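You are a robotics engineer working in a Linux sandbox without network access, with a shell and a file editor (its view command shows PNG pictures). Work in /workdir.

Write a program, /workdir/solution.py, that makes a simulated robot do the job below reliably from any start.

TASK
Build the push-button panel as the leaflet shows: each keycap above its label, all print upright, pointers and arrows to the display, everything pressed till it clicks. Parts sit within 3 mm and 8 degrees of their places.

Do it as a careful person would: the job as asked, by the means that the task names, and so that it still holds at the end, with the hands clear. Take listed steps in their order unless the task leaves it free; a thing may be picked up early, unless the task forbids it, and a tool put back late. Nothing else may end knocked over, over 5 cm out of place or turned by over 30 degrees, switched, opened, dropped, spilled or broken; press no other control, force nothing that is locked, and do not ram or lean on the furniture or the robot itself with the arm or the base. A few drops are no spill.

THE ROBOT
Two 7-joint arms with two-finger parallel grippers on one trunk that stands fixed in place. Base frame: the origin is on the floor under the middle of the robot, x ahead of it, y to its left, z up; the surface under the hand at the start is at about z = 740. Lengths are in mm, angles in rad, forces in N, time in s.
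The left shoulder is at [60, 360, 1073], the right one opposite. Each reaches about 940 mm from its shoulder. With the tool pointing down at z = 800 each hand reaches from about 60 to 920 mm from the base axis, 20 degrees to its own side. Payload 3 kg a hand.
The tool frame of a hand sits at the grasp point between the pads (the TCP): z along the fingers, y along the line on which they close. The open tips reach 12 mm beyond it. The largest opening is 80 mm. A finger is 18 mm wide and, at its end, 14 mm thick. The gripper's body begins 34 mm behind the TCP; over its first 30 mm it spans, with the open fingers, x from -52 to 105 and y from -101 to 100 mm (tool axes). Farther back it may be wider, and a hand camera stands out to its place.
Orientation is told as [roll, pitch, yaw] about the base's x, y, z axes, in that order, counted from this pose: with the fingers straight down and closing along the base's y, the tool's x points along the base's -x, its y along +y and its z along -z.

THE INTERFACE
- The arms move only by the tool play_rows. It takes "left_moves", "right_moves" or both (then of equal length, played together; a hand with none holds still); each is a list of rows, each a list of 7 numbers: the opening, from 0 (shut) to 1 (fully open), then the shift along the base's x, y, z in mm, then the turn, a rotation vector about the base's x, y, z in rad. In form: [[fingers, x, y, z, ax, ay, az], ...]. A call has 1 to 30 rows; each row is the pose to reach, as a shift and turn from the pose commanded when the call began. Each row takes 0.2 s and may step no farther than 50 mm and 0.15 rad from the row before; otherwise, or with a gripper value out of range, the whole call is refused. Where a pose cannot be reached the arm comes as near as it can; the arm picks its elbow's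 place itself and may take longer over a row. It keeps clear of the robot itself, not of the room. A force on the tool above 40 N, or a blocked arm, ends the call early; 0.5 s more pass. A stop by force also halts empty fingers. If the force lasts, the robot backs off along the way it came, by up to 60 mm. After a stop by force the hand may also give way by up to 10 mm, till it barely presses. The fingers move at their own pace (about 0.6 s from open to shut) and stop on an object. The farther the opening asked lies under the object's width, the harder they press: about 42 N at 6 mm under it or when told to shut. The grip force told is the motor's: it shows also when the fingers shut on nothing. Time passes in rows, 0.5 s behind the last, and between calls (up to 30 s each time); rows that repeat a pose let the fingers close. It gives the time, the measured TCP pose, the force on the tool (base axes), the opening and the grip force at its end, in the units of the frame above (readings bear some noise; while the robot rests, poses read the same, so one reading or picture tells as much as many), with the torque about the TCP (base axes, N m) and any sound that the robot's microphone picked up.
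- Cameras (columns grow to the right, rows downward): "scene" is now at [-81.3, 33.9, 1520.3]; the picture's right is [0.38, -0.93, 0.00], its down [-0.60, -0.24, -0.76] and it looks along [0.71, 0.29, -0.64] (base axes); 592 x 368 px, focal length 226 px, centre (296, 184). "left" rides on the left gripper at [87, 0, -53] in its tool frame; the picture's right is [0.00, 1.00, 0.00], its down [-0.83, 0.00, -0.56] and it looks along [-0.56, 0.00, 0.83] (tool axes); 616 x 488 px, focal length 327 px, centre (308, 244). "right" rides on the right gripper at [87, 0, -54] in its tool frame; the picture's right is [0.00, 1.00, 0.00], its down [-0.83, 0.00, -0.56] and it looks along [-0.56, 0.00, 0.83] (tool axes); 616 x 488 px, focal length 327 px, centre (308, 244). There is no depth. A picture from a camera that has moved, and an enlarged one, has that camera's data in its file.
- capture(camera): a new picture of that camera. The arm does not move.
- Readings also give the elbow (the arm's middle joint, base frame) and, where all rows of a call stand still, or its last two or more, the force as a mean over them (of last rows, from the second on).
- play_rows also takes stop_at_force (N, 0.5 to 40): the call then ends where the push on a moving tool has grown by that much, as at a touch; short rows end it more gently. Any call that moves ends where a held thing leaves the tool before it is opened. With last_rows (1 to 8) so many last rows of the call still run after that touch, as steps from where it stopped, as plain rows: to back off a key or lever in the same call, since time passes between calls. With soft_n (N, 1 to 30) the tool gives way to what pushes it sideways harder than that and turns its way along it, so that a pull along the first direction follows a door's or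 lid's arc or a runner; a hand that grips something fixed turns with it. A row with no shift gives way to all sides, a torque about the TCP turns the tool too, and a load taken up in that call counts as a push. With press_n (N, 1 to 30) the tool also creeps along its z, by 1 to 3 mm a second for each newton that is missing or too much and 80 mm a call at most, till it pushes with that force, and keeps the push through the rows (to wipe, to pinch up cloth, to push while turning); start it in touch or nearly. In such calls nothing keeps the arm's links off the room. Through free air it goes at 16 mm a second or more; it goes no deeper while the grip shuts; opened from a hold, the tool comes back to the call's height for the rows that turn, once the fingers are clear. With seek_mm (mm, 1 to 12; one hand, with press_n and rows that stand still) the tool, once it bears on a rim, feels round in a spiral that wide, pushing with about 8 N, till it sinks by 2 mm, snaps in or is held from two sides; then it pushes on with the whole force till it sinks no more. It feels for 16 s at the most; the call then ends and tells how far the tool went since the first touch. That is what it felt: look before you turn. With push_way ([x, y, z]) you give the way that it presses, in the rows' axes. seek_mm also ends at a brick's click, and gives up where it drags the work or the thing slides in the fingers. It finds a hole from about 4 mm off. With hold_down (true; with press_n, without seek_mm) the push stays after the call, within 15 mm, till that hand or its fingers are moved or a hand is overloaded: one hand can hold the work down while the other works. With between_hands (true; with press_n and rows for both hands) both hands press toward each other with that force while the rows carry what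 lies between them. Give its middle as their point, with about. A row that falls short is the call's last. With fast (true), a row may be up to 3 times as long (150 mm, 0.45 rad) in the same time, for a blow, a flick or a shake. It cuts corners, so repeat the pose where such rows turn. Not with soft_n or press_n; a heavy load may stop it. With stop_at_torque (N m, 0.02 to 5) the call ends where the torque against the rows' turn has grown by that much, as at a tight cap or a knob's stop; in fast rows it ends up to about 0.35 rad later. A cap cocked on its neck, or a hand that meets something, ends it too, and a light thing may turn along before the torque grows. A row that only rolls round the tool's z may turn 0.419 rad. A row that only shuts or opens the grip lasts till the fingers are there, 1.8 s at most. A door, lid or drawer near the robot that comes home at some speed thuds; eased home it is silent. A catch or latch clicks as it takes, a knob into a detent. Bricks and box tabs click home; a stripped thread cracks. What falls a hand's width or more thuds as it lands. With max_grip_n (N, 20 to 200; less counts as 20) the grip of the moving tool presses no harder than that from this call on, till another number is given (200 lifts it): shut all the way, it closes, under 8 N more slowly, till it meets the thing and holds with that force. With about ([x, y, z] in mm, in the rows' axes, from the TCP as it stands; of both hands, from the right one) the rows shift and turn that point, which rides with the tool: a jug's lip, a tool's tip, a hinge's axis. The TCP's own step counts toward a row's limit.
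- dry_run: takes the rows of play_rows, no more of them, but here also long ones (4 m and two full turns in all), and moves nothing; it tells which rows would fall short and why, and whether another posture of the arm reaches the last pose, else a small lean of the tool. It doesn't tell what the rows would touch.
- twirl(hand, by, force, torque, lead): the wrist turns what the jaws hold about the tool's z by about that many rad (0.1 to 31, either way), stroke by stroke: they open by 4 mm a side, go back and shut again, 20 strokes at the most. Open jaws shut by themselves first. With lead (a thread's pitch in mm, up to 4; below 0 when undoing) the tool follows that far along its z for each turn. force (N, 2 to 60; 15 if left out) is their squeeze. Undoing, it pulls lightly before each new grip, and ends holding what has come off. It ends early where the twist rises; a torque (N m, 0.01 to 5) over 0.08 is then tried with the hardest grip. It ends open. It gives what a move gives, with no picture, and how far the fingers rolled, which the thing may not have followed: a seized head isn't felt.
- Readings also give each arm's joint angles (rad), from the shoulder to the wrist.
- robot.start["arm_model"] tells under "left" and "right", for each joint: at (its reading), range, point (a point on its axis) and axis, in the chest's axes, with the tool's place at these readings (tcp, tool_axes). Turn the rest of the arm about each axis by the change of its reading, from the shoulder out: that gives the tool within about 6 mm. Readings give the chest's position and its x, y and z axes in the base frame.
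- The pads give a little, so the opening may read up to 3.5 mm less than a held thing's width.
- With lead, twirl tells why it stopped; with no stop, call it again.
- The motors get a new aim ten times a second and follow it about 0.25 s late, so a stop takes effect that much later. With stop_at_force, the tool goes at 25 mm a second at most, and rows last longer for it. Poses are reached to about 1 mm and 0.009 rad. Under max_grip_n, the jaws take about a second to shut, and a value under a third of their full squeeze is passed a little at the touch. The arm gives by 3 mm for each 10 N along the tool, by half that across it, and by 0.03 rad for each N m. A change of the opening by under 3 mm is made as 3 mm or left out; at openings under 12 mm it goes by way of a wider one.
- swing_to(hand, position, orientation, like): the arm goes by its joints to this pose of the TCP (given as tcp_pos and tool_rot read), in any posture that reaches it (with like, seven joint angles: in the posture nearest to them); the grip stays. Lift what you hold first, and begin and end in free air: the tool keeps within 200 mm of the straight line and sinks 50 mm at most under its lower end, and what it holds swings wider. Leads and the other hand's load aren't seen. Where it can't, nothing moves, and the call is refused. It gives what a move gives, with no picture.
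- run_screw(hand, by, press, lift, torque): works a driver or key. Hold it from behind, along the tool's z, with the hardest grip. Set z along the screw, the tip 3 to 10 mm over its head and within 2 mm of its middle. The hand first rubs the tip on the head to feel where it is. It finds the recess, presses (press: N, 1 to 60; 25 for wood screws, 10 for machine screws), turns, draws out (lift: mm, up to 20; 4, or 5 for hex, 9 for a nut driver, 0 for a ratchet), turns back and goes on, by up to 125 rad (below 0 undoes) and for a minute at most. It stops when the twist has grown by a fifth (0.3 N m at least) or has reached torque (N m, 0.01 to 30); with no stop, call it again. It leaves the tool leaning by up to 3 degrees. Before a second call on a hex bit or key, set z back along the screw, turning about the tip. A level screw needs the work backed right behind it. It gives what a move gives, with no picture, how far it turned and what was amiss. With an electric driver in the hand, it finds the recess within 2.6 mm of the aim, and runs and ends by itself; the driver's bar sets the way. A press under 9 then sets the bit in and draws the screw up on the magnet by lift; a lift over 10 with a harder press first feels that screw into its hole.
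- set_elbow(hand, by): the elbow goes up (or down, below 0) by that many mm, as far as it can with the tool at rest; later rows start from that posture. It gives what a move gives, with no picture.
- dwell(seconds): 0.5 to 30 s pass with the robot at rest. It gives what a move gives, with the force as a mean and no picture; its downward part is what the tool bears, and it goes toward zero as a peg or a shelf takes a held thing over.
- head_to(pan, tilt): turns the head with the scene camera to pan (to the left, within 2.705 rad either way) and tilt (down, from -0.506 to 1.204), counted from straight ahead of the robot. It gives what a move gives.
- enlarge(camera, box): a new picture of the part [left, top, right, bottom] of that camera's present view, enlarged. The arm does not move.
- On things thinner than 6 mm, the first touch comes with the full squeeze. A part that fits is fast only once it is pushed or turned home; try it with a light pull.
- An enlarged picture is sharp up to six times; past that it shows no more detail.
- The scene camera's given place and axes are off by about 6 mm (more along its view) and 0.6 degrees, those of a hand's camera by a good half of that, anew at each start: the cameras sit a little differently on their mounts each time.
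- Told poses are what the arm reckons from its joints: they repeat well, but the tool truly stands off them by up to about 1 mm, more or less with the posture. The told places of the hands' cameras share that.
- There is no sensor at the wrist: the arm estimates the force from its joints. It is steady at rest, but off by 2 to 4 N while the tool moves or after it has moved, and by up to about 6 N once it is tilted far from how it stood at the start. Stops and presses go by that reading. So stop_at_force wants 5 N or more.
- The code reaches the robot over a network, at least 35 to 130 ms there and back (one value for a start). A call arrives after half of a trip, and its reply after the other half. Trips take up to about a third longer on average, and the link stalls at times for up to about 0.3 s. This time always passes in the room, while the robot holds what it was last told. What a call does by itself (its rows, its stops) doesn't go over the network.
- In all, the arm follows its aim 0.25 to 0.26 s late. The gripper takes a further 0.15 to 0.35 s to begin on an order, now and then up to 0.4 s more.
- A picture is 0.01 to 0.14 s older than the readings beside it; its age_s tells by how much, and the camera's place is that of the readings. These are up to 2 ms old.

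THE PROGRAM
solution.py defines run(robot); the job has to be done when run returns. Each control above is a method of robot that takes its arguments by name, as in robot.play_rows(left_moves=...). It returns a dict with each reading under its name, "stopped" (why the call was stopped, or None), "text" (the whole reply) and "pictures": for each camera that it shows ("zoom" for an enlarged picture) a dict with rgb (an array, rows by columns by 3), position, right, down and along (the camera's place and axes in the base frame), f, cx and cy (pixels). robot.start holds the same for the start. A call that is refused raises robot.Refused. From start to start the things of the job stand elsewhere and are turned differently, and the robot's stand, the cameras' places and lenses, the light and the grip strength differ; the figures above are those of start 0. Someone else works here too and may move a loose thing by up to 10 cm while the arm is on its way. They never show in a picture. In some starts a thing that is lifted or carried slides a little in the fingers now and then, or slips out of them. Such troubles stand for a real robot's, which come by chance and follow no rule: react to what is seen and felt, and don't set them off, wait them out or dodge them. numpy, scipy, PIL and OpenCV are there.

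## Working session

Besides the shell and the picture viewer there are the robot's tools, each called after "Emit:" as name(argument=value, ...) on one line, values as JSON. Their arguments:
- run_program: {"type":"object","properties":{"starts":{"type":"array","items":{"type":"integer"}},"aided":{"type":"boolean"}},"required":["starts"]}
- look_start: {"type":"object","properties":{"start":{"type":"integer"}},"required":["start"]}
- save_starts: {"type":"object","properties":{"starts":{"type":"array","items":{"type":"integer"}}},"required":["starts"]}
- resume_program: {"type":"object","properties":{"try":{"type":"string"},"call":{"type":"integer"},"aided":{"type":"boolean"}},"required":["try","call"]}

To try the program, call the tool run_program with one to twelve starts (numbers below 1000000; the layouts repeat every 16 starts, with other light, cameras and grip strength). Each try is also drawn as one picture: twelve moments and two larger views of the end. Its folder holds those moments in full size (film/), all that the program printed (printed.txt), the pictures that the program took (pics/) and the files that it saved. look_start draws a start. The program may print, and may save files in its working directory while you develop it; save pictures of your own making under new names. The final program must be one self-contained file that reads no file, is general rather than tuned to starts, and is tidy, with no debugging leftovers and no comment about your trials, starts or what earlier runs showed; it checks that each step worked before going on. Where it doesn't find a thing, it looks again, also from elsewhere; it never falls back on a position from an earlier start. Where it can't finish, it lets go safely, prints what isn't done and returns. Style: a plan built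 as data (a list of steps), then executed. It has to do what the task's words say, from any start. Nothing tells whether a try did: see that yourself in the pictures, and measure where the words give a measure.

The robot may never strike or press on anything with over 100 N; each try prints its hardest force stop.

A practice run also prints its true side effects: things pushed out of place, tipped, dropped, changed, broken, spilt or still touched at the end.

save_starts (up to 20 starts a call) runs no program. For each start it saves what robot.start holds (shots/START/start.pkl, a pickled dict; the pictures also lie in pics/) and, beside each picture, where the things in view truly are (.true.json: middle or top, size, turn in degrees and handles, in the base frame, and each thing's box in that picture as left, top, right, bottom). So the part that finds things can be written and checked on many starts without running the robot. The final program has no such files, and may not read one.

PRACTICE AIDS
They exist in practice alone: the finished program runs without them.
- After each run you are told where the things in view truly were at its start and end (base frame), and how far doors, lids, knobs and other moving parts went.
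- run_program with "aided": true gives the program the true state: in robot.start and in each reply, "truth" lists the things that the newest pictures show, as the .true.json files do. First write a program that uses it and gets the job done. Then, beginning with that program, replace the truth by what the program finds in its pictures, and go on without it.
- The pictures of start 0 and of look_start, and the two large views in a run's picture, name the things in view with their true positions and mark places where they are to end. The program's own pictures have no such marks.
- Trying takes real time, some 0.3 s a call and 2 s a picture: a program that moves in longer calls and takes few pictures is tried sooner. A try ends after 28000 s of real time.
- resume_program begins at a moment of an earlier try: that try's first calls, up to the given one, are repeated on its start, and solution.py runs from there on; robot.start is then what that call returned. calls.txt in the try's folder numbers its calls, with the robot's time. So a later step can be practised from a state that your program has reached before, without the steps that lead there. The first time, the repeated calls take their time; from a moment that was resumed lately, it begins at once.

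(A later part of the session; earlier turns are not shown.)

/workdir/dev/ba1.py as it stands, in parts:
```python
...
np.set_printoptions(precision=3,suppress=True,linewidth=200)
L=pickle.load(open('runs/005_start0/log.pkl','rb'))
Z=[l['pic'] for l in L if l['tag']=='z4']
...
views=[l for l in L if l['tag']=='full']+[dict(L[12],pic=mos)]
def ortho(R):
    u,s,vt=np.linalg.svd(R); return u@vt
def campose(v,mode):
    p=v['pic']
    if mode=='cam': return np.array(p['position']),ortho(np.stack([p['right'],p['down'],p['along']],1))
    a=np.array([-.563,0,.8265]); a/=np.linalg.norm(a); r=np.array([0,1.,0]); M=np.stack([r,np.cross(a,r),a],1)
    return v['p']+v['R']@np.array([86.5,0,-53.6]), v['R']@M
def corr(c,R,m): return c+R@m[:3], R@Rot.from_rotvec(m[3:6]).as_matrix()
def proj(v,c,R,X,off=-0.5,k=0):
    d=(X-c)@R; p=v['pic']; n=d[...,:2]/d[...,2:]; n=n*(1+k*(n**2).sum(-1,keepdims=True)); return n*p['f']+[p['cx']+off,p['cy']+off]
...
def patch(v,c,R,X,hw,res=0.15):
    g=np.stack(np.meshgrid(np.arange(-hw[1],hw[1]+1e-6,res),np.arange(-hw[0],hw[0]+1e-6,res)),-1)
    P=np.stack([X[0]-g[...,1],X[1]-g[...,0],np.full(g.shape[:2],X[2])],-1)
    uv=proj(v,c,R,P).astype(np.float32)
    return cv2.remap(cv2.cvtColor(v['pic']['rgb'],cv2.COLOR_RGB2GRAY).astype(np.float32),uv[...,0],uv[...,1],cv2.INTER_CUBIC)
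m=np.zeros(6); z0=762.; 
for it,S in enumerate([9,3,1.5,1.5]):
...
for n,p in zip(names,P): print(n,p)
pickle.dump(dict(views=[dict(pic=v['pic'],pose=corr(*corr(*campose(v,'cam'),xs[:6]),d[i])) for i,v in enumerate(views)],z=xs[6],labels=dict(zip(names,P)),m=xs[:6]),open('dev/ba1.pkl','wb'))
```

```bash
cd /workdir; cut -c1-420 runs/006_start0/notes.txt; cat > /tmp/c.py <<'EOF'
import pickle, numpy as np, cv2
L=pickle.load(open('runs/006_start0/log.pkl','rb'))
f=[cv2.resize(l['pic']['rgb'],(308,244),interpolation=cv2.INTER_AREA) for l in L if l['tag'] not in('full','scene')]
print([l['tag'] for l in L if l['tag'] not in('full','scene')])
while len(f)%6: f.append(f[0]*0)
cv2.imwrite('pics/a.png',np.vstack([np.hstack(f[i:i+6]) for i in range(0,len(f),6)])[:,:,::-1])
EOF
python3 /tmp/c.py
```

```text
left -60 0 960 0 [ 0.255  0.272  0.187  2.016 -0.066  0.859  0.478] [ 0.7  0.  -0.2] [2. 0. 0.] [4.712, -1.571]
left -60 80 900 0 [ 0.168  0.297  0.138  2.162 -0.063  0.686  0.347] [-0.5 -0.1  0. ] [-2.    -2.    -0.002] [4.538, -1.92]
left -60 -80 900 0 [ 0.379  0.471  0.185  1.887 -0.122  0.796  0.63 ] [ 0.5 -0.8 -0.5] [4.    0.004 2.   ] [4.712, -1.571]
left 0 0 860 0 [ 0.262  0.581  0.145  1.82  -0.115  0.749  0.464] [ 0.3 -0.1 -0.2] [-2.     0.002 -2.   ] [4.538, -2.269]
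left -30 -40 830 0 [ 0.335  0.611  0.143  1.862 -0.136  0.677  0.56 ] [0.  0.1 0.2] [ 2.002 -1.998  2.002] [4.712, -2.094]
left 0 0 900 0.8 [ 0.401  0.504 -0.007  1.824  0.005  0.808  1.196] [-0.2 -0.4 -0.1] [-2.737 -5.702  2.994] [5.411, -1.396]
left 0 60 900 1.57 [ 0.456  0.457 -0.159  1.906  0.101  0.785  1.815] [-0.2 -0.6 -0.1] [-2.    -0.002  4.   ] [6.109, -0.698]
left 0 -20 900 1.57 [ 0.543  0.534 -0.133  1.778  0.089  0.838  1.939] [ 0.1  0.2 -0.1] [2.001 1.999 1.002] [6.109, -0.524]
left -20 30 850 1.57 [ 0.492  0.525 -0.134  1.95   0.112  0.672  1.859] [ 0.1 -0.3  0.1] [-3.001 -1.999  1.003] [6.109, -0.698]
left 0 0 900 0 [ 0.265  0.513  0.143  1.812 -0.093  0.826  0.454] [ 0.4 -0.1  0. ] [0. 4. 0.] [4.538, -2.269]
left 0 0 900 -0.8 [ 0.141  0.522  0.279  1.819 -0.187  0.82  -0.293] [ 0.  -0.1 -0.2] [-3.595 -3.475 -5.   ] [3.665, -2.967]
left 0 -60 900 -1.57 [ 0.12   0.623  0.414  1.691 -0.305  0.895 -0.915] [ 0.2  0.7 -0.8] [ 0.  2. -2.] [2.967, -3.665]
left 0 20 900 -1.57 [-0.01   0.525  0.412  1.847 -0.272  0.824 -1.031] [-0.1 -0.4 -0.4] [-4.    -0.005  1.   ] [2.967, -3.84]
left -20 -30 850 -1.57 [ 0.091  0.621  0.386  1.836 -0.33   0.747 -0.911] [ 0.3  0.8 -0.3] [0. 0. 3.] [3.142, -3.665]
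left -60 0 900 0 [ 0.293  0.368  0.143  2.051 -0.079  0.724  0.492] [0.5 0.2 0. ] [ 0.007 -3.     5.   ] [4.712, -1.745]
SHORT left [670. 120. 790.] [667.6 120.7 790. ] stopped in row 5 (left hand): the force on the tool passed its limit at 40 N (the readings are from after the stop); the commanded pose is now the measured one stops so far: 1, the hardest at 40 N | stopped in row 5 (left hand): the force on the tool passed its limit at 40 N (the readings are from after the stop); the commanded pose is now the measured one
SHORT left [690. 150. 765.] [669.4 122.8 789.9] stopped in row 3 (left hand): the force on the tool changed by as much as was asked; the commanded pose now lies on the row's line, as far along as the tool got stops so far: 1, the hardest at 40 N | stopped in row 3 (left hand): the force on the tool changed by as much as was asked; the commanded pose now lies on the row's line, as far along as the tool got
touch [669.4 122.8 789.9] [ 0.3 -2.2  2.1] stopped in row 3 (left hand): the force on the tool changed by as much as was asked; the commanded pose now lies on the row's line, as far along as the tool got
after [669.4 122.3 789.7] [ 0.6 -2.3  4.1]
SHORT left [690. 150. 780.] [673.2 127.6 789.7] stopped in row 1 (left hand): the force on the tool passed its limit at 40 N (the readings are from after the stop); the commanded pose is now the measured one stops so far: 2, the hardest at 40 N | stopped in row 1 (left hand): the force on the tool passed its limit at 40 N (the readings are from after the stop); the commanded pose is now the measured one
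SHORT left [690. 150. 765.] [673.3 128.1 789.7] stopped in row 3 (left hand): the force on the tool changed by as much as was asked; the commanded pose now lies on the row's line, as far along as the tool got stops so far: 2, the hardest at 40 N | stopped in row 3 (left hand): the force on the tool changed by as much as was asked; the commanded pose now lies on the row's line, as far along as the tool got
touch [673.3 128.1 789.7] [-0.4  0.6  5.4] stopped in row 3 (left hand): the force on the tool changed by as much as was asked; the commanded pose now lies on the row's line, as far along as the tool got
after [673.3 128.1 789.7] [-0.5  0.5  5.7]
SHORT left [690. 150. 780.] [677.2 131.3 789. ] stopped in row 1 (left hand): the force on the tool passed its limit at 42 N (the readings are from after the stop); the commanded pose is now the measured one stops so far: 3, the hardest at 42 N | stopped in row 1 (left hand): the force on the tool passed its limit at 42 N (the readings are from after the stop); the commanded pose is now the measured one
right -60 0 960 0 [ 0.525  0.639  0.248  1.449 -0.168  1.075  0.806] [-0.2  0.3  0.7] [0. 0. 0.] [1.396, -4.712]
right -60 80 900 0 [ 0.656  0.93   0.227  1.096 -0.201  1.136  0.88 ] [ 0.  -0.1  1.3] [-2.  0.  0.] [1.396, -4.712]
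right -60 -80 900 0 [ 0.429  0.565  0.225  1.737 -0.159  0.859  0.723] [-0.1  1.4  0.3] [0. 0. 0.] [1.92, -4.712]
right 0 0 860 0 [ 0.538  0.946  0.197  1.175 -0.185  1.04   0.747] [-0.7  1.2 -0.3] [-2.001  0.998  2.001] [1.571, -4.712]
right -30 -40 830 0 [ 0.49   0.819  0.195  1.491 -0.19   0.85   0.75 ] [-0.2  1.   0.5] [0. 0. 0.] [1.745, -4.712]
right 0 0 900 0.8 [ 0.45   0.908  0.337  1.168 -0.295  1.115 -0.005] [-0.4  0.   0.2] [-2.828 -0.043  1.002] [2.269, -3.84]
right 0 60 900 1.57 [ 0.555  1.166  0.417  0.71  -0.396  1.318 -0.742] [ 0.3  0.4 -0.4] [ 0.002 -2.     4.   ] [2.967, -2.967]
right 0 -20 900 1.57 [ 0.346  0.88   0.443  1.257 -0.384  1.086 -0.749] [-0.2  1.1 -0.2] [ 0.001 -2.     3.   ] [3.142, -3.142]
right -20 30 850 1.57 [ 0.449  1.012  0.419  1.141 -0.407  1.063 -0.686] [0.  0.2 0. ] [ 2.003 -3.999  2.996] [2.967, -3.142]
right 0 0 900 0 [ 0.536  0.885  0.197  1.178 -0.173  1.091  0.742] [0.5 0.1 0. ] [ 2.    -3.     0.003] [1.571, -4.712]
right 0 0 900 -0.8 [ 0.627  0.878  0.059  1.176 -0.052  1.086  1.491] [0.5 0.4 0.1] [ 1.368 -2.851 -2.998] [0.698, -5.411]
right 0 -60 900 -1.57 [ 0.766  0.75  -0.22   1.417  0.183  0.995  2.075] [ 0.  -0.1  0.4] [ 2.001  3.    -1.997] [0.0, -6.283]
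right 0 20 900 -1.57 [ 0.976  1.005 -0.508  1.047  0.459  1.194  2.075] [-0.6  0.1  0.2] [-0.002  3.    -0.   ] [0.0, -6.109]
right -20 -30 850 -1.57 [ 1.025  0.894 -0.504  1.401  0.482  0.967  1.974] [0.1 0.1 0.3] [ 4.999  2.001 -0.995] [0.175, -6.109]
right -60 0 900 0 [ 0.922  0.717 -0.26   1.485  0.206  0.963  0.602] [-0.1  0.2  0.4] [ 2.006 -2.996  4.003] [1.745, -4.712]
SHORT right [690. 150. 765.] [672.5 122.1 789.5] stopped in row 3 (right hand): the force on the tool changed by as much as was asked; the commanded pose now lies on the row's line, as far along as the tool got stops so far: 3, the hardest at 42 N | stopped in row 3 (right hand): the force on the tool changed by as much as was asked; the commanded pose now lies on the row's line, as far along as the tool got
touch [672.5 122.1 789.5] [-1.5 -1.5  0.3] stopped in row 3 (right hand): the force on the tool changed by as much as was asked; the commanded pose now lies on the row's line, as far along as the tool got
after [672.2 121.9 789.5] [2.1 0.  0.7]
SHORT right [690. 150. 780.] [684.2 142.8 779.8] None right hand out of reach, approached as far as the arm can: row 1 (row 1: the arm is stretched; short by 8.0 mm and 0.0 rad) | stops so far: 3, the hardest at 42 N
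SHORT right [690. 150. 765.] [683.6 144.  778.6] None right hand out of reach, approached as far as the arm can: row 2 (row 2: the arm is stretched; short by 4.0 mm and 0.0 rad) | stops so far: 3, the hardest at 42 N
touch [683.6 144.  778.6] [ 0.5  0.3 -0.7] stops so far: 3, the hardest at 42 N
after [683.6 144.  778.5] [ 0.7  0.3 -0.7]
SHORT right [690. 150. 780.] [683.6 144.  778.5] None right hand out of reach, approached as far as the arm can: row 1 (row 1: the arm is stretched; short by 9.0 mm and 0.0 rad) | stops so far: 3, the hardest at 42 N
['stop', 'stop', 'spring', 'spring', 'ring', 'ring', 'ring', 'ring', 'ring2', 'ring2', 'ring2', 'ring2', 'knob', 'knob', 'knob', 'knob', 'display', 'display', 'display', 'display', 'bezel', 'bezel', 'open', 'open', 'open', 'open', 'three', 'three', 'three', 'three', 'seven', 'start', 'two', 'four', 'nine', 'nine', 'nine', 'nine', 'zero', 'one', 'six', 'six', 'six', 'six', 'three', 'eight', 'five']
```

View /workdir/pics/a.png

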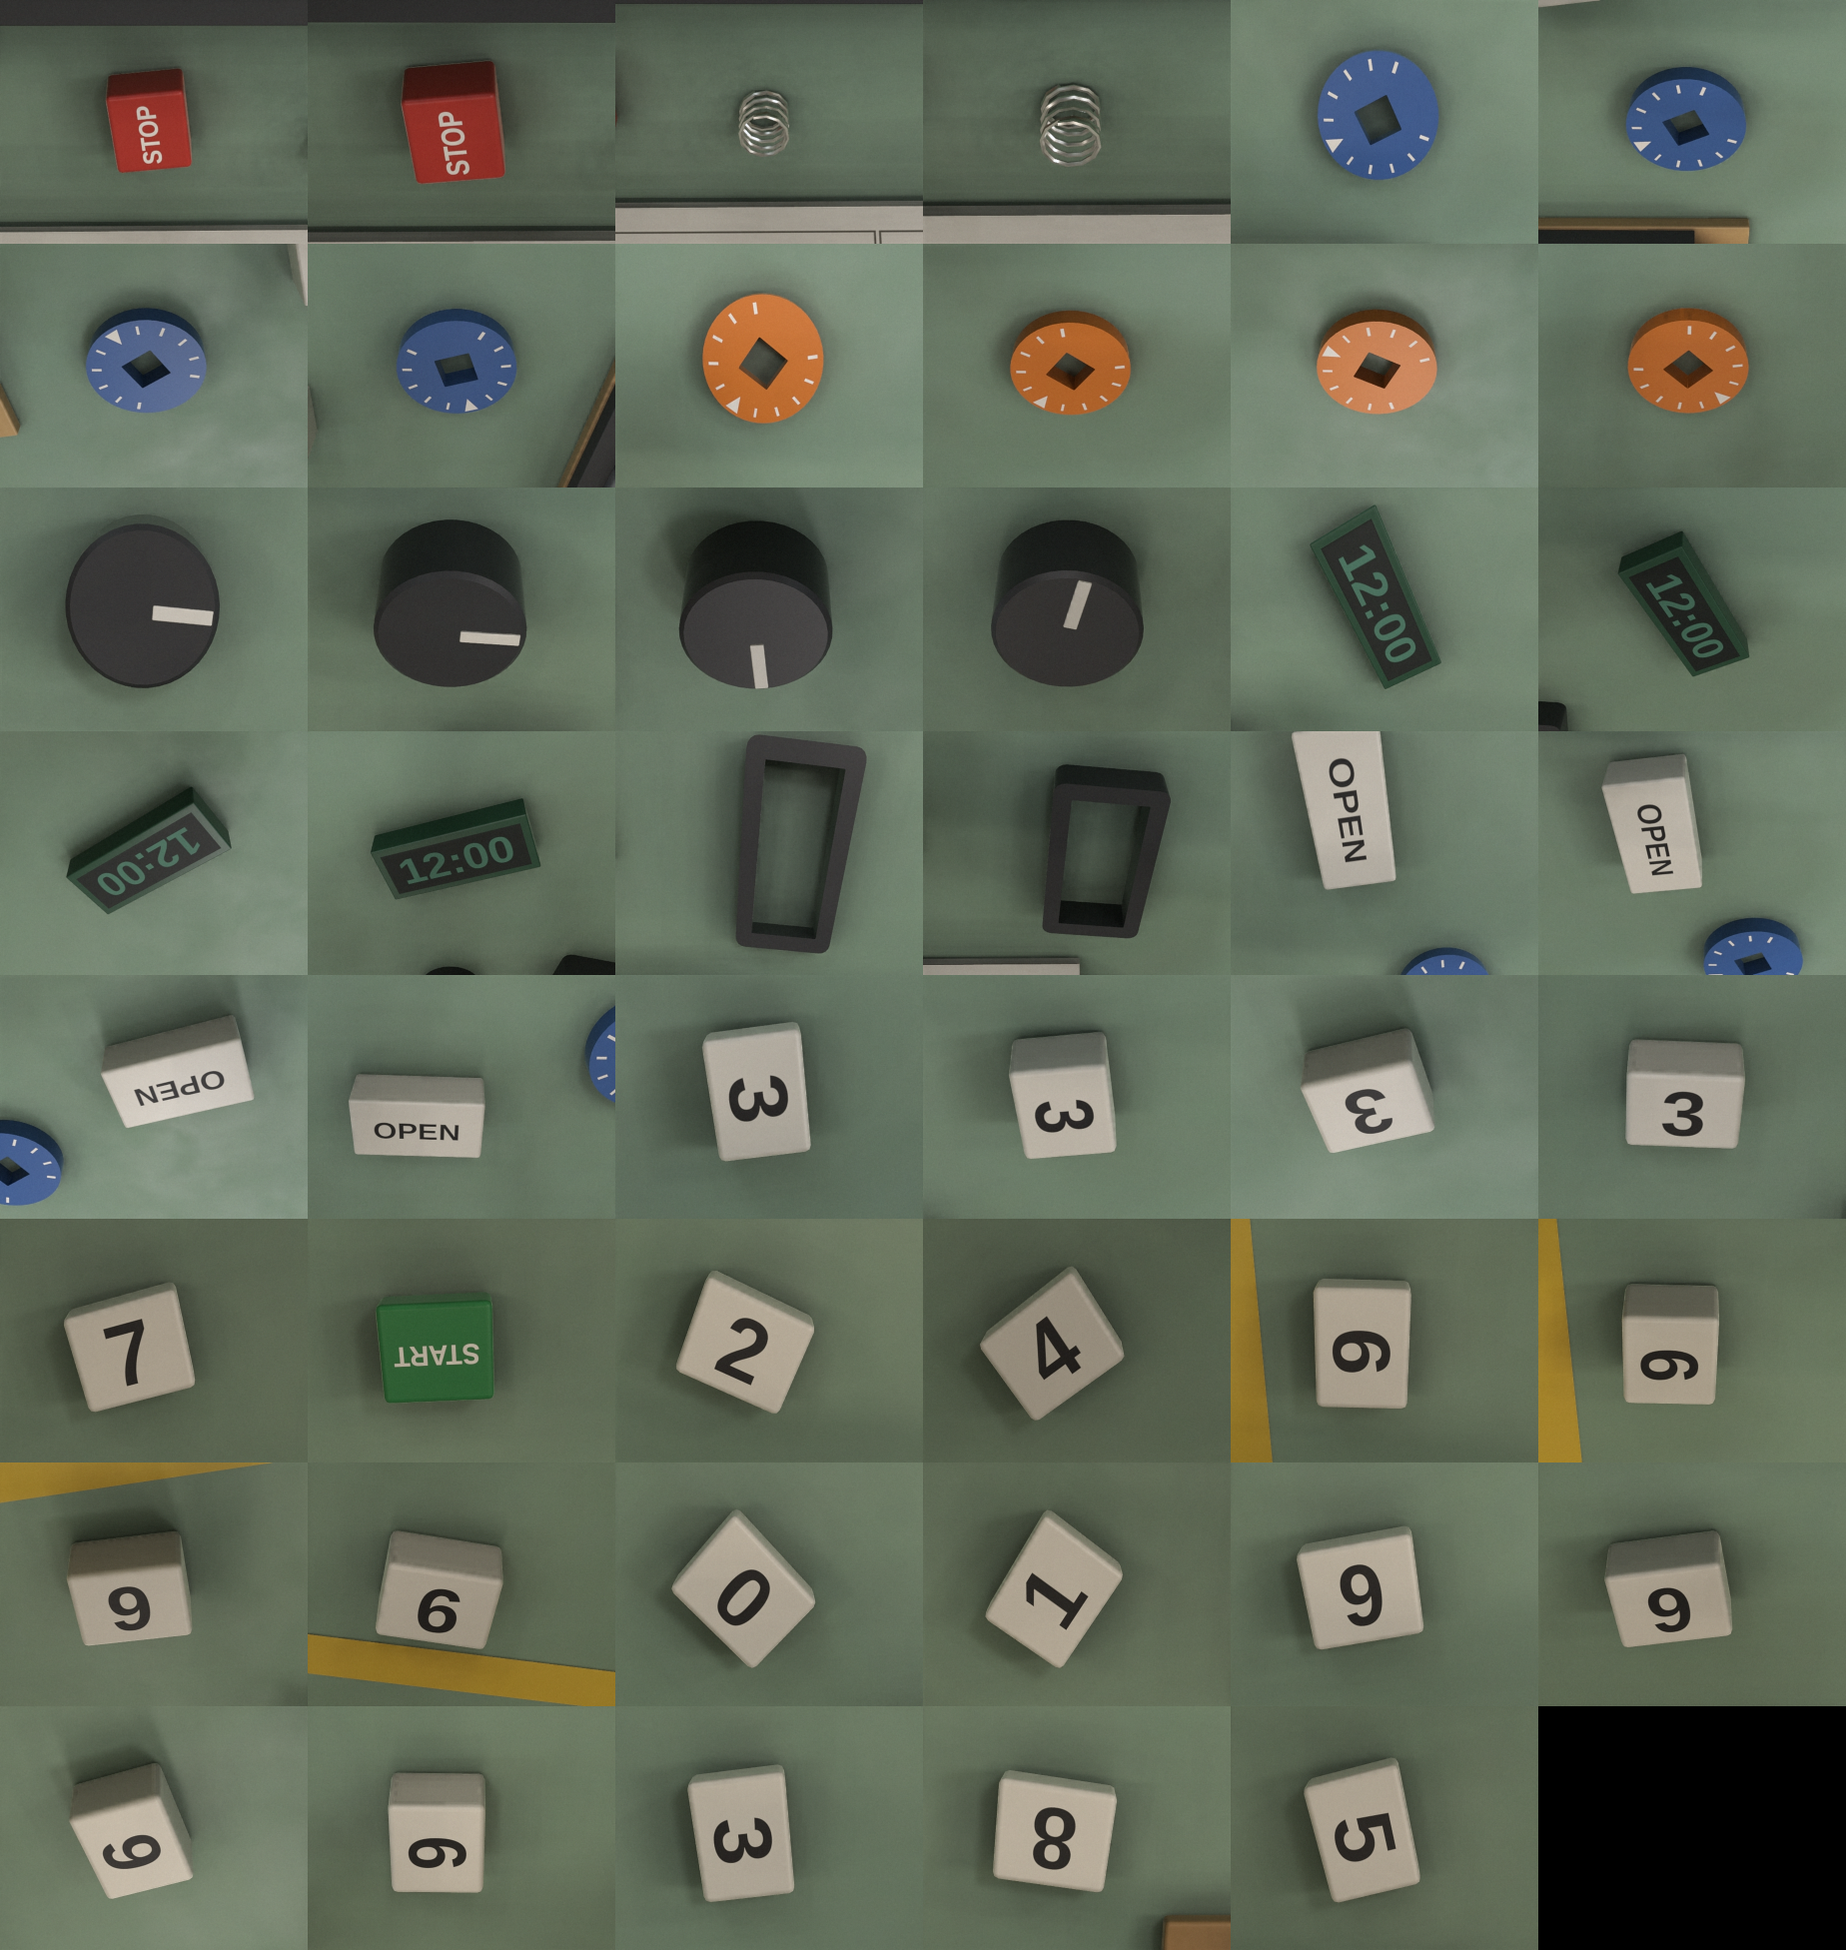

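```bash
cd /workdir; cat > dev/ba2.py <<'EOF'
import pickle, numpy as np, cv2
from scipy.spatial.transform import Rotation as Rot
from scipy.optimize import least_squares
np.set_printoptions(precision=3,suppress=True,linewidth=200)
src=open('dev/ba1.py').read()
exec(src[src.index('def ortho'):src.index('m=np.zeros(6)')])
B=pickle.load(open('dev/ba1.pkl','rb'))
L=pickle.load(open('runs/006_start0/log.pkl','rb'))
views=[l for l in L if l['tag']=='full']; nv=len(views)
ref=B['views'][-1]
X0=np.array([[*B['labels'][n],B['z']] for n in names])
HW=[np.array([5.1,{1:5.1,4:14.1,5:19.5}[len(n)]]) for n in names]
T=[cv2.GaussianBlur(patch(ref,*ref['pose'],X0[j],HW[j]),(0,0),2) for j in range(14)]
M={'left':B['m'],'right':np.zeros(6)}; X=X0.copy(); d=np.zeros((nv,6))
for it,S in enumerate([9,4,2,1.5]):
    obs=[]
    for j,n in enumerate(names):
        for i,v in enumerate(views):
            ci,Ri=corr(*campose(v,'cam'),M[v['hand']])
            uv=proj(v,ci,Ri,X[j])
            if not(15<uv[0]<600 and 15<uv[1]<330): continue
            I=patch(v,ci,Ri,X[j],HW[j]+S); s=cv2.matchTemplate(I,T[j],cv2.TM_CCOEFF_NORMED); _,mx,_,(a,b)=cv2.minMaxLoc(s)
            if mx<0.9 or not(0<a<s.shape[1]-1 and 0<b<s.shape[0]-1): continue
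            da=.5*(s[b,a-1]-s[b,a+1])/(s[b,a-1]-2*mx+s[b,a+1]); db=.5*(s[b-1,a]-s[b+1,a])/(s[b-1,a]-2*mx+s[b+1,a])
            Y=X[j]+[-((b+db)*.15-S),-((a+da)*.15-S),0]
            obs.append((i,j,proj(v,ci,Ri,Y)))
    oi=np.array([o[0] for o in obs]); oj=np.array([o[1] for o in obs]); ouv=np.array([o[2] for o in obs])
    hand=np.array([v['hand']=='right' for v in views]).astype(int)
    def model(x,mode,d=None):
        P=np.c_[x[13:41].reshape(-1,2),np.full(14,x[12])]
        C=[corr(*CP[mode][i],x[6*hand[i]:6*hand[i]+6]) for i,v in enumerate(views)]
        if d is not None: C=[(c+e[:3],Rot.from_rotvec(e[3:]).as_matrix()@R) for (c,R),e in zip(C,d)]
        c=np.array([a[0] for a in C])[oi]; R=np.array([a[1] for a in C])[oi]
        q=np.einsum('ni,nij->nj',P[oj]-c,R)
        return (q[:,:2]/q[:,2:]*326.6+[307.5,243.5]-ouv).ravel()
    CP={m:[campose(v,m) for v in views] for m in ['tcp','cam']}
    for mode in ['tcp','cam']:
        r=least_squares(lambda x:model(x,mode),np.r_[M['left'],M['right'],X[0,2],X[:,:2].ravel()],loss='soft_l1')
        print(it,mode,len(obs),r.x[:3],r.x[3:6]*1000,r.x[6:9],r.x[9:12]*1000,r.x[12],np.sqrt(np.mean(r.fun**2)))
    M={'left':r.x[:6],'right':r.x[6:12]}; X=np.c_[r.x[13:41].reshape(-1,2),np.full(14,r.x[12])]
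x0=r.x
for mode in ['tcp','cam']:
    r=least_squares(lambda x:np.r_[model(x,mode,x[41:].reshape(-1,6))/.1,(x[41:].reshape(-1,6)/[.4,.4,.4,.0015,.0015,.0015]).ravel()],np.r_[x0,np.zeros(6*nv)],loss='soft_l1')
    d=r.x[41:].reshape(-1,6)
    print(mode,r.x[:3],r.x[3:6]*1000,r.x[6:9],r.x[9:12]*1000,r.x[12],np.sqrt(np.mean(r.fun[:2*len(obs)]**2))*.1,'d',d.std(0)*[1,1,1,1e3,1e3,1e3])
print(np.c_[d*[1,1,1,1000,1000,1000],np.bincount(oi,minlength=nv)].round(1))
P=r.x[13:41].reshape(-1,2)
for n,p in zip(names,P): print(n,p,end='; ')
C=[corr(*CP['cam'][i],r.x[6*hand[i]:6*hand[i]+6]) for i in range(nv)]
C=[(c+e[:3],Rot.from_rotvec(e[3:]).as_matrix()@R) for (c,R),e in zip(C,d)]
pickle.dump(dict(views=[dict(pic=v['pic'],pose=c) for v,c in zip(views,C)],z=r.x[12],labels=dict(zip(names,P)),m={'left':r.x[:6],'right':r.x[6:12]}),open('dev/ba2.pkl','wb'))
EOF
time python3 dev/ba2.py
```

```text
0 tcp 360 [  3.101 -11.637  21.853] [ 5.46  -4.589  2.039] [  5.17  -12.538  20.001] [ 9.112  0.194 -1.446] 736.1594490641099 0.6712382498397869
0 cam 360 [  3.412 -34.858  56.87 ] [ 6.541 -5.35  -1.466] [  5.304 -36.406  55.276] [ 9.644  0.75  -1.202] 693.6844882236619 0.7089562756365272
1 tcp 361 [  3.103 -11.374  21.513] [ 5.61  -4.617  2.026] [  5.17  -12.275  19.652] [ 9.228  0.14  -1.356] 736.5793141171313 0.6708723742410445
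1 cam 361 [  3.428 -34.977  57.101] [ 6.693 -5.441 -1.467] [  5.304 -36.535  55.492] [ 9.701  0.706 -1.127] 693.4198614831 0.7059144458131325
2 tcp 361 [  3.112 -11.38   21.521] [ 5.605 -4.654  2.026] [  5.17  -12.281  19.662] [ 9.23   0.142 -1.361] 736.569766446538 0.6700426667170714
2 cam 361 [  3.44  -34.932  57.034] [ 6.687 -5.491 -1.47 ] [  5.305 -36.489  55.429] [ 9.703  0.707 -1.131] 693.5018426890493 0.7059935037852999
3 tcp 361 [  3.106 -11.371  21.502] [ 5.589 -4.624  2.019] [  5.173 -12.267  19.64 ] [ 9.231  0.137 -1.376] 736.5946403016047 0.6703558016323308
3 cam 361 [  3.43  -35.001  57.131] [ 6.668 -5.447 -1.472] [  5.309 -36.555  55.521] [ 9.697  0.697 -1.142] 693.3881476909338 0.7061236826722674
tcp [  2.594 -14.38   25.687] [ 5.445 -2.189  0.327] [  5.34  -15.18   23.469] [ 8.407 -0.933  1.069] 731.5119029725442 0.02548986600339311 d [0.407 0.382 0.104 0.555 0.624 0.574]
cam [  2.642 -41.342  66.27 ] [ 5.855 -2.406 -0.578] [  5.618 -42.708  63.625] [ 8.658 -0.929  0.333] 682.8252119007446 0.027212636925159857 d [0.275 0.481 0.141 0.824 0.796 0.428]
[[ 0.1 -0.4 -0.  -0.1 -0.1 -0.6 14. ]
 [-0.  -0.3 -0.  -0.4  0.4 -0.3 13. ]
 [-0.1 -0.6  0.1  0.   0.6 -0.3 14. ]
 [ 0.1 -0.3  0.2 -0.7  0.6 -0.3 14. ]
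 [ 0.   0.  -0.1  0.5  0.6  0.5 11. ]
 [-0.5 -0.4  0.1  0.1  1.6  0.5 11. ]
 [-0.4 -0.4  0.  -0.7  1.   0.5  2. ]
 [-0.4 -0.7  0.   0.5  3.6 -0.3 13. ]
 [-0.3 -0.1  0.  -0.1  1.9  0.2  6. ]
 [ 0.2 -0.7 -0.2 -0.6  0.8  0.4 14. ]
 [-0.  -0.1 -0.2 -1.1  0.4 -1.3 14. ]
 [ 0.2 -0.9  0.1 -1.5  0.3 -0.2 12. ]
 [ 0.3 -0.6 -0.  -2.7  1.2  0.2 13. ]
 [ 0.5 -0.6  0.  -1.6  1.4  0.3 13. ]
 [-0.2 -0.1  0.   0.2  0.2  0.4 14. ]
 [ 0.4  0.1 -0.1  0.7  0.5 -0.1 13. ]
 [ 0.   0.1 -0.1  0.6  0.  -0.1 13. ]
 [-0.1  0.5 -0.2  0.3  0.1 -0.1 14. ]
 [ 0.1  0.4 -0.1 -0.1  0.4  0.3 14. ]
 [ 0.1  0.1 -0.2  0.6  0.   0.2 11. ]
 [ 0.3  0.5 -0.1  0.4 -0.1  0.  13. ]
 [ 0.3  0.3  0.1  1.4 -0.6  0.3  5. ]
 [ 0.3  0.6  0.   0.7  0.5 -0.1 13. ]
 [ 0.3  0.5  0.1  0.9  0.2 -0.2  6. ]
 [-0.3 -0.1  0.   0.2  0.  -0.3 14. ]
 [-0.5  0.5  0.   0.4  0.3 -0.6 14. ]
 [-0.1  0.5  0.2  0.4  0.6 -0.4 12. ]
 [-0.3  0.9  0.5 -0.1  1.5  0.3 14. ]
 [-0.1  0.5  0.1  0.2  1.3  0.1 13. ]
 [-0.   0.5 -0.   0.3  1.   0.9 14. ]]
START [602.071   8.5  ]; 0 [602.024  44.506]; STOP [602.066  80.585]; 9 [637.176   8.715]; 8 [637.119  44.685]; 7 [637.084  80.648]; 6 [672.      8.566]; 5 [672.082  44.67 ]; 4 [671.938  80.609]; 3 [707.013   8.481]; 2 [707.064  44.557]; 1 [707.106  80.639]; POWER [638.265 136.503]; TIME [638.544 196.585]; 
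real	0m11.773s
user	0m20.645s
sys	0m0.296s
```

```bash
cd /workdir; cat >> dev/ba2.py <<'EOF'
print()
P3=np.c_[P,np.full(14,760.)]
est=[]
for i,v in enumerate(views):
    k=oi==i
    if k.sum()<10: est.append(None); continue
    c,R=C[i]; c=c+[0,0,760-r.x[12]]
    def f(e):
        q=(P3[oj[k]]-c-e[:3])@(Rot.from_rotvec(e[3:]).as_matrix()@R); return (q[:,:2]/q[:,2:]*326.6+[307.5,243.5]-ouv[k]).ravel()
    e=least_squares(f,np.zeros(6),x_scale=[1,1,1,.01,.01,.01]).x; est.append((c+e[:3],Rot.from_rotvec(e[3:]).as_matrix()@R))
for h in ['left','right']:
    ids=[i for i in range(nv) if views[i]['hand']==h and est[i] is not None]
    out={}
    for mode in ['tcp','cam']:
        def f(x):
            o=[]
            for i in ids:
                c,R=corr(*CP[mode][i],x[:6]); ce,Re=est[i]; t=np.array([0,42.5,92.7])
                o.append(np.r_[ce+Re@t-c-R@t-[x[6],x[7],0],Rot.from_matrix(Re@R.T).as_rotvec()*1000-x[8:11]])
            return np.ravel(o)
        s=least_squares(f,np.zeros(11)); out[mode]=s.fun.reshape(-1,6); print(h,mode,s.x[:3],s.x[3:6]*1000,s.x[6:],out[mode].std(0))
    df=np.array([np.r_[CP['cam'][i][0]-CP['tcp'][i][0],Rot.from_matrix(CP['cam'][i][1]@CP['tcp'][i][1].T).as_rotvec()*1000] for i in ids])
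    print(np.c_[out['tcp'],out['cam'],df].round(1))
EOF
python3 dev/ba2.py | tail -32
```

```text
 [-0.   0.5 -0.   0.3  1.   0.9 14. ]]
START [602.071   8.5  ]; 0 [602.024  44.506]; STOP [602.066  80.585]; 9 [637.176   8.715]; 8 [637.119  44.685]; 7 [637.084  80.648]; 6 [672.      8.566]; 5 [672.082  44.67 ]; 4 [671.938  80.609]; 3 [707.013   8.481]; 2 [707.064  44.557]; 1 [707.106  80.639]; POWER [638.265 136.503]; TIME [638.544 196.585]; 
left tcp [0.114 1.996 2.457] [  5.188  16.152 -26.35 ] [  0.137  -0.281  -0.358  -0.076 -32.99 ] [0.139 0.126 0.147 0.482 0.543 0.602]
left cam [-0.167  2.011  2.593] [  4.132  18.85  -30.469] [  0.104  -0.743  -0.739   2.384 -36.742] [0.096 0.206 0.132 0.569 0.497 0.538]
[[-0.3 -0.  -0.3 -0.7 -0.4  0.1 -0.  -0.2 -0.   0.6 -1.  -0.3 -0.4  0.6 -0.3 -0.8 -0.8 -0.8]
 [ 0.2 -0.3  0.2  0.8  0.5 -0.3  0.  -0.1 -0.1 -0.4 -0.3 -0.2  0.   0.2  0.2  1.7 -0.6 -1.3]
 [-0.2  0.2  0.2 -0.2 -0.1 -1.3 -0.1 -0.  -0.   0.2  0.  -0.2 -0.2  0.8  0.1  0.1 -1.5 -2.3]
 [ 0.1  0.1  0.   0.3  0.3  1.   0.1 -0.1  0.1 -0.9  0.1 -0.3 -0.1  0.4 -0.2  1.7 -1.2  0.1]
 [-0.   0.1 -0.1 -0.2  0.4 -0.4  0.1  0.5 -0.1  0.5  0.1  0.6 -0.3  0.1 -0.  -0.2 -1.1 -2.2]
 [ 0.  -0.  -0.1  0.4  0.4 -0.9  0.1 -0.1  0.  -0.6  0.1  0.7 -0.3  0.5 -0.2  0.7 -1.4 -2.8]
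 [ 0.2  0.1 -0.2 -0.4  0.6 -0.1 -0.1  0.1  0.  -0.1  1.  -0.2  0.3  0.4 -0.1 -1.  -2.7 -1.1]
 [ 0.   0.  -0.1 -0.2 -0.8  0.5 -0.  -0.3 -0.2 -0.7  0.5  0.5 -0.2  0.7 -0.   1.  -2.7 -1.1]
 [-0.  -0.   0.1 -0.6 -0.4  0.  -0.1  0.  -0.2 -0.1 -0.2 -1.4 -0.3  0.4  0.2  0.7 -2.   0.2]
 [-0.  -0.2  0.1  0.7 -0.6  0.2 -0.1 -0.1  0.2  0.9 -0.3 -0.4 -0.1  0.4  0.1  1.3 -2.8 -0.5]
 [-0.  -0.1  0.2  0.3  0.1  0.3  0.1 -0.1  0.1 -0.6  0.4  0.3 -0.2  0.5  0.2  2.4 -2.8 -1.1]
 [ 0.2  0.   0.   0.3  0.8  0.   0.1  0.2  0.2  0.7  0.3  0.3 -0.1  0.4 -0.   1.1 -2.  -1.4]
 [-0.2 -0.  -0.2 -0.4 -0.9  0.7 -0.   0.2  0.   0.5 -0.7  0.6 -0.3  0.2 -0.3 -0.4 -1.6 -1. ]]
right tcp [-6.726  1.242  0.249] [   8.305   74.297 -110.983] [   1.308    0.711    0.569   -0.285 -135.716] [0.163 0.14  0.111 0.633 0.777 0.648]
right cam [ 5.709  0.631 -0.181] [ 8.247 -5.004  6.575] [0.282 0.862 0.133 1.127 7.404] [0.221 0.162 0.186 0.336 0.822 0.355]
[[ 0.3 -0.1 -0.2 -0.7  2.   0.3  0.6  0.  -0.  -0.2  1.7 -0.5  0.6 -0.4 -0.3  0.  -1.  -0.5]
 [ 0.1  0.1  0.2  1.1 -0.9  0.2 -0.1 -0.2 -0.1  0.3 -0.7 -0.1  1.1 -0.   0.1  1.1 -1.4 -1. ]
 [-0.1  0.   0.  -0.7 -0.4  0.5 -0.3  0.2 -0.2 -0.1 -0.9 -0.1  1.2 -0.4  0.1 -0.3 -0.8 -0.7]
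 [ 0.  -0.1  0.   0.1  0.2 -0.4 -0.1  0.1 -0.2 -0.6 -0.1  0.3  1.  -0.3  0.1  1.2 -0.8 -2. ]
 [ 0.1 -0.1 -0.1  0.7 -0.8  0.2  0.  -0.1 -0.2  0.3 -0.8  0.2  1.  -0.2 -0.1  0.7 -1.4 -1.3]
 [-0.   0.2  0.1 -0.1 -0.3 -0.7 -0.1  0.  -0.1 -0.5 -0.3  0.   1.  -0.   0.1  0.7 -1.  -2. ]
 [ 0.1 -0.2 -0.1 -0.3  0.3 -0.3  0.1 -0.1  0.1 -0.2  1.1  0.1  0.9 -0.3 -0.2  0.  -2.3 -1.7]
 [-0.4 -0.   0.1  0.8 -1.1  0.9 -0.2 -0.2  0.1  0.1 -1.1 -0.2  0.7 -0.1 -0.1  0.5 -1.7 -0.3]
 [-0.1 -0.1 -0.   0.1 -0.3  1.1 -0.1  0.  -0.   0.4 -0.6 -0.5  0.7 -0.4 -0.1 -0.2 -1.2  0.3]
 [-0.1  0.1  0.   0.5 -0.1 -1.   0.  -0.1  0.2  0.4 -0.2 -0.4  0.8  0.  -0.1  1.  -1.7 -1.9]
 [ 0.1  0.   0.1 -0.2  0.3 -0.8 -0.2  0.1  0.5  0.   0.6  0.4  1.3 -0.2 -0.4  0.7 -1.6 -2.5]
 [ 0.  -0.1  0.  -0.1  0.2  0.6  0.1 -0.   0.1  0.4  0.4  0.1  0.7 -0.2 -0.   0.2 -2.4 -0.8]
 [ 0.1  0.4 -0.1 -1.2  0.8 -0.6  0.1  0.4 -0.1 -0.3  0.8  0.7  0.9 -0.  -0.1 -0.9 -1.5 -2.6]]
```

```bash
cd /workdir; cat > dev/geo.py <<'EOF'
"""Offline measuring: multi-view edge fits of boxes and cylinders."""
import pickle, numpy as np, cv2
from scipy.spatial.transform import Rotation as Rot
from scipy.optimize import least_squares
np.set_printoptions(precision=2,suppress=True,linewidth=200)
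src=open('dev/ba1.py').read()
exec(src[src.index('def ortho'):src.index('m=np.zeros(6)')])
B1=pickle.load(open('dev/ba1.pkl','rb')); B2=pickle.load(open('dev/ba2.pkl','rb'))
X0=np.array([[*B1['labels'][n],B1['z']] for n in names]); X=np.array([[*B2['labels'][n],760] for n in names])
# rescale the tilted set to the true scale
from numpy.linalg import norm
a=X0-X0.mean(0); b=X-X.mean(0); s=norm(b)/norm(a); Rz=Rot.align_vectors(b,a)[0].as_matrix()
V1=[dict(pic=v['pic'],c=X.mean(0)+s*Rz@(v['pose'][0]-X0.mean(0)),R=Rz@v['pose'][1]) for v in B1['views']]
V2=[dict(pic=v['pic'],c=v['pose'][0]+[0,0,760-B2['z']],R=v['pose'][1]) for v in B2['views']]
def P(v,X): return proj(v,v['c'],v['R'],np.asarray(X,float))
def rect(v,x0,x1,y0,y1,z,res):
    xs=np.arange(x1,x0,-res); ys=np.arange(y1,y0,-res); g=np.stack([*np.meshgrid(xs,ys,indexing='ij'),np.full((len(xs),len(ys)),z)],-1)
    uv=P(v,g).astype(np.float32); return cv2.remap(v['pic']['rgb'],uv[...,0],uv[...,1],cv2.INTER_CUBIC)
if __name__=='__main__':
    L=pickle.load(open('runs/005_start0/log.pkl','rb')); views=[l for l in L if l['tag']=='full']
    for mode in ['tcp','cam']:
        def f(x):
            o=[]
            for v,e in zip(views,V1):
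                c,R=corr(*campose(v,mode),x[:6]); t=np.array([0,0,260])
                o.append(np.r_[e['c']+e['R']@t-c-R@t-x[6:9],(Rot.from_matrix(e['R']@R.T).as_rotvec()-[0,0,x[9]])*200])
            return np.ravel(o)
        r=least_squares(f,np.zeros(10)); print(mode,r.x*[1,1,1,1e3,1e3,1e3,1,1,1,1e3],r.fun.std())
    print(s,Rot.from_matrix(Rz).as_rotvec()*1000)
    print(X-X[7])
EOF
python3 dev/geo.py
```

```text
tcp [ 3.21  2.12  2.63  5.61 -3.56  3.06  0.2  -0.41  0.19  1.75] 0.15365884098805097
cam [ 3.41  2.65  2.12  5.97 -3.35  2.13 -0.18 -0.99 -0.53  2.24] 0.16224030474176973
1.0166978726398246 [0.   0.   1.65]
[[-70.01 -36.17   0.  ]
 [-70.06  -0.16   0.  ]
 [-70.02  35.91   0.  ]
 [-34.91 -35.96   0.  ]
 [-34.96   0.01   0.  ]
 [-35.    35.98   0.  ]
 [ -0.08 -36.1    0.  ]
 [  0.     0.     0.  ]
 [ -0.14  35.94   0.  ]
 [ 34.93 -36.19   0.  ]
 [ 34.98  -0.11   0.  ]
 [ 35.02  35.97   0.  ]
 [-33.82  91.83   0.  ]
 [-33.54 151.91   0.  ]]
```

```bash
cd /workdir; cat > dev/fitdims.py <<'EOF'
import sys; sys.path.insert(0,'dev')
from geo import *
from scipy.ndimage import map_coordinates
class Solid:
    def __init__(s,at,levels,n=4):
        if n==4: unit=np.array([[1,1],[-1,1],[-1,-1],[1,-1]],float)
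        else: t=np.arange(n)*2*np.pi/n; unit=np.c_[np.cos(t),np.sin(t)]
        V=np.array([np.c_[unit*[a,b]+at,np.full(n,z)] for z,a,b in levels]); s.V=V.reshape(-1,3); m=len(levels)
        side=np.cross(np.roll(V,-1,1)[:-1]-V[:-1],V[1:]-V[:-1]); side/=norm(side,axis=2,keepdims=True)
        N=np.concatenate([np.tile([0,0,-1.],(1,n,1)),side,np.tile([0,0,1.],(1,n,1))])
        idx=np.arange(m*n).reshape(m,n)
        s.E=np.r_[np.c_[idx.ravel(),np.roll(idx,-1,1).ravel()],np.c_[idx[:-1].ravel(),idx[1:].ravel()]]
        s.N1=np.r_[N[:-1].reshape(-1,3),side.reshape(-1,3)]; s.N2=np.r_[N[1:].reshape(-1,3),np.roll(side,1,1).reshape(-1,3)]
        s.pn=np.r_[side.reshape(-1,3),[[0,0,1],[0,0,-1]]]; s.pd=np.r_[(side*V[:-1]).sum(2).ravel(),levels[-1][0],-levels[0][0]]
    def hides(s,eye,X):
        a=s.pd-0.05-X@s.pn.T; b=(eye-X)@s.pn.T
        with np.errstate(divide='ignore',invalid='ignore'): t=a/b
        return np.where(b<0,t,0).max(1).clip(0)<np.where(b>0,t,1).min(1)
def samples(solids,eye,step):
    out=[]
    for k,s in enumerate(solids):
        A=s.V[s.E[:,0]]; B=s.V[s.E[:,1]]; d=eye-(A+B)/2; d/=norm(d,axis=1,keepdims=True)
        f1=(d*s.N1).sum(1); f2=(d*s.N2).sum(1); sil=(f1>0)!=(f2>0); cre=(f1>.1)&(f2>.1)&((s.N1*s.N2).sum(1)<.8)
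        for e in np.nonzero(sil|cre)[0]:
            n=max(1,int(norm(A[e]-B[e])/step)); out+=[(k,*s.E[e],t) for t in (np.arange(n)+.5)/n*.8+.1]
    o=np.array(out); X,T=pts(solids,o); vis=np.ones(len(o),bool)
    for s in solids: vis&=~s.hides(eye,X)
    return o[vis]
def pts(solids,o):
    off=np.cumsum([0]+[len(s.V) for s in solids]); V=np.concatenate([s.V for s in solids]); k=off[o[:,0].astype(int)]
    A=V[k+o[:,1].astype(int)]; B=V[k+o[:,2].astype(int)]; return A+(B-A)*o[:,3:],(B-A)/norm(B-A,axis=1,keepdims=True)
def W(X,pose): return X@Rot.from_euler('z',pose[2]).as_matrix().T+[pose[0],pose[1],pose[3]]
def fit(views,build,x0,pose,free_pose=(0,1,2),ranges=(2,1.2,.7,.5,.4),step=1.,use=None,show=None,fixed=()):
    x=np.array(x0,float); pose=np.array(pose,float); fp=list(free_pose); nx=len(x)
    for rg in ranges:
        sol=build(x); obs=[]
        for v in views:
            if 'g' not in v: v['g']=cv2.GaussianBlur(v['pic']['rgb'].astype(np.float32),(0,0),.7)
            eye=(v['c']-[pose[0],pose[1],pose[3]])@Rot.from_euler('z',pose[2]).as_matrix()
            o=samples(sol,eye,step)
            if use: o=o[use(o,pts(sol,o)[0])]
            if not len(o): continue
            X,T=pts(sol,o); uv=P(v,W(X,pose)); t=P(v,W(X+T*.1,pose))-uv; t/=norm(t,axis=1,keepdims=True); n=t[:,::-1]*[1,-1]
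            sc=v['pic']['f']/((W(X,pose).mean(0)-v['c'])@v['R'][:,2]); r=max(rg*sc,1.2); s=np.arange(-r-1,r+1.01,.25)
            q=(uv[:,None]+n[:,None]*s[:,None]).astype(np.float32); prof=sum(cv2.remap(v['g'],q[...,0]+np.float32(k)*t[:,:1].astype(np.float32),q[...,1]+np.float32(k)*t[:,1:].astype(np.float32),cv2.INTER_CUBIC) for k in(-1,0,1))/3
            g=norm(prof[:,4:]-prof[:,:-4],axis=2); ss=s[2:-2]; j=g.argmax(1); ok=(j>0)&(j<g.shape[1]-1)&(g.max(1)>2.5)&(uv.min(1)>3)&(uv[:,0]<v['g'].shape[1]-3)&(uv[:,1]<v['g'].shape[0]*(.68 if v['pic']['f']<400 else .99))
            if ok.any(): obs.append((v,o[ok],(uv+n*ss[j,None])[ok],n[ok],sc))
        def res(y):
            sol=build(y[:nx]); p=pose.copy(); p[fp]=y[nx:]
            return np.concatenate([((P(v,W(pts(sol,o)[0],p))-m)*n).sum(1)/sc**.5/2 for v,o,m,n,sc in obs]+[(y[:nx]-x0)*np.array([100 if i in fixed else .05 for i in range(nx)])])
        r=least_squares(res,np.r_[x,pose[fp]],loss='cauchy',f_scale=.15,x_scale='jac',max_nfev=30); x=r.x[:nx]; pose[fp]=r.x[nx:]
    if show is not None:
        sol=build(x)
        for v,o,m,n,sc in obs:
            uv=P(v,W(pts(sol,o)[0],pose)); c=uv.mean(0); h=max(np.abs(uv-c).max()*1.25,10); k=150/h
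            im=cv2.warpAffine(v['pic']['rgb'],np.array([[k,0,150-k*c[0]],[0,k,150-k*c[1]]]),(300,300),flags=cv2.INTER_CUBIC); im=np.clip((im/255.)**.7*255,0,255).astype(np.uint8)
            for p in (uv-c)*k+150: cv2.circle(im,tuple(int(a*8) for a in p),6,(255,0,255),-1,cv2.LINE_AA,3)
            show.append(im)
    return x,pose,np.median(np.abs(r.fun))
def sheet(ims,name,n=6):
    ims=list(ims)
    while len(ims)%n: ims.append(ims[0]*0)
    cv2.imwrite(name,np.vstack([np.hstack(ims[i:i+n]) for i in range(0,len(ims),n)])[:,:,::-1])
def box(at,z0,z1,a,b,ch=0,n=4,chz=None): return Solid(at,[(z0,a,b)]+([(z1-(chz or ch),a,b),(z1,a-ch,b-ch)] if ch else [(z1,a,b)]),n)
if __name__=='__main__':
    views=V1+V2; pose=[672.05,44.6,0,760]; ims=[]
    def run(name,build,x0,**k):
        sh=[]; x,p,e=fit(views,build,x0,pose,free_pose=(),show=sh,**k); print(name,x,e); ims.extend([sh[i] for i in (min(11,len(sh)-1),2,min(16,len(sh)-1))])
    run('key',lambda x:[s for i in (-1,) for j in (0,1) for s in (box([x[0]+35*i,x[1]+36*j],0,x[2],x[3],x[4]),box([x[0]+35*i,x[1]+36*j],x[2],x[5],x[6],x[7],x[8]))],[15,0,3,6,7,9,3,4,.8])
    run('power',lambda x:[box(x[:2],0,x[2],x[3],x[4]),box(x[:2],x[2],x[5],x[6],x[7],x[8])],[-4.5,92,8,6.5,6.5,18,2,3,.8])
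    run('time',lambda x:[box(x[:2],0,x[2],x[3],x[4]),box(x[:2],x[2],x[5],x[6],x[7],x[8])],[-4.5,152,8,6.5,6.5,18,2,3,.8])
    run('header',lambda x:[box(x[:2],0,x[2],x[3],x[4],x[5])],[46,122,5,3,20,.8])
    run('posts',lambda x:[box([x[0],x[1]+s*x[2]],0,x[3],x[4],x[5],x[6]) for s in(-1,1)]+[box(x[:2],0,x[7],x[8],x[8],x[9],n=24)],[-63,122,17.5,10,11,4,.8,6,4.5,.8])
    run('plate',lambda x:[box(x[:2],-5,0,x[2],x[3])],[-5,62,79,125],use=lambda o,X:X[:,2]>-.1,step=4)
    sheet(ims,'pics/a.png')
EOF
time python3 dev/fitdims.py
```

```text
key [14.62 -0.29  0.59  6.01  6.97  6.98  2.54  3.56 -0.1 ] 0.08695611022024098
power [-5.36 91.7   7.05  6.46  6.41 15.81  2.13  2.94 -0.05] 0.08520005880357441
time [ -5.34 151.64   7.07   6.45   6.4   15.92   2.09   2.9    0.04] 0.08590007949357113
header [ 45.53 121.68   4.8    3.03  20.02   0.01] 0.07253075144289219
posts [-63.32 121.69  17.78   7.59  10.72   3.98   1.39   4.36   4.42  -0.1 ] 0.075073700308127
plate [ -6.57  60.83  78.85 123.61] 0.12713313462913492
real	0m10.437s
user	0m18.109s
sys	0m0.256s
```

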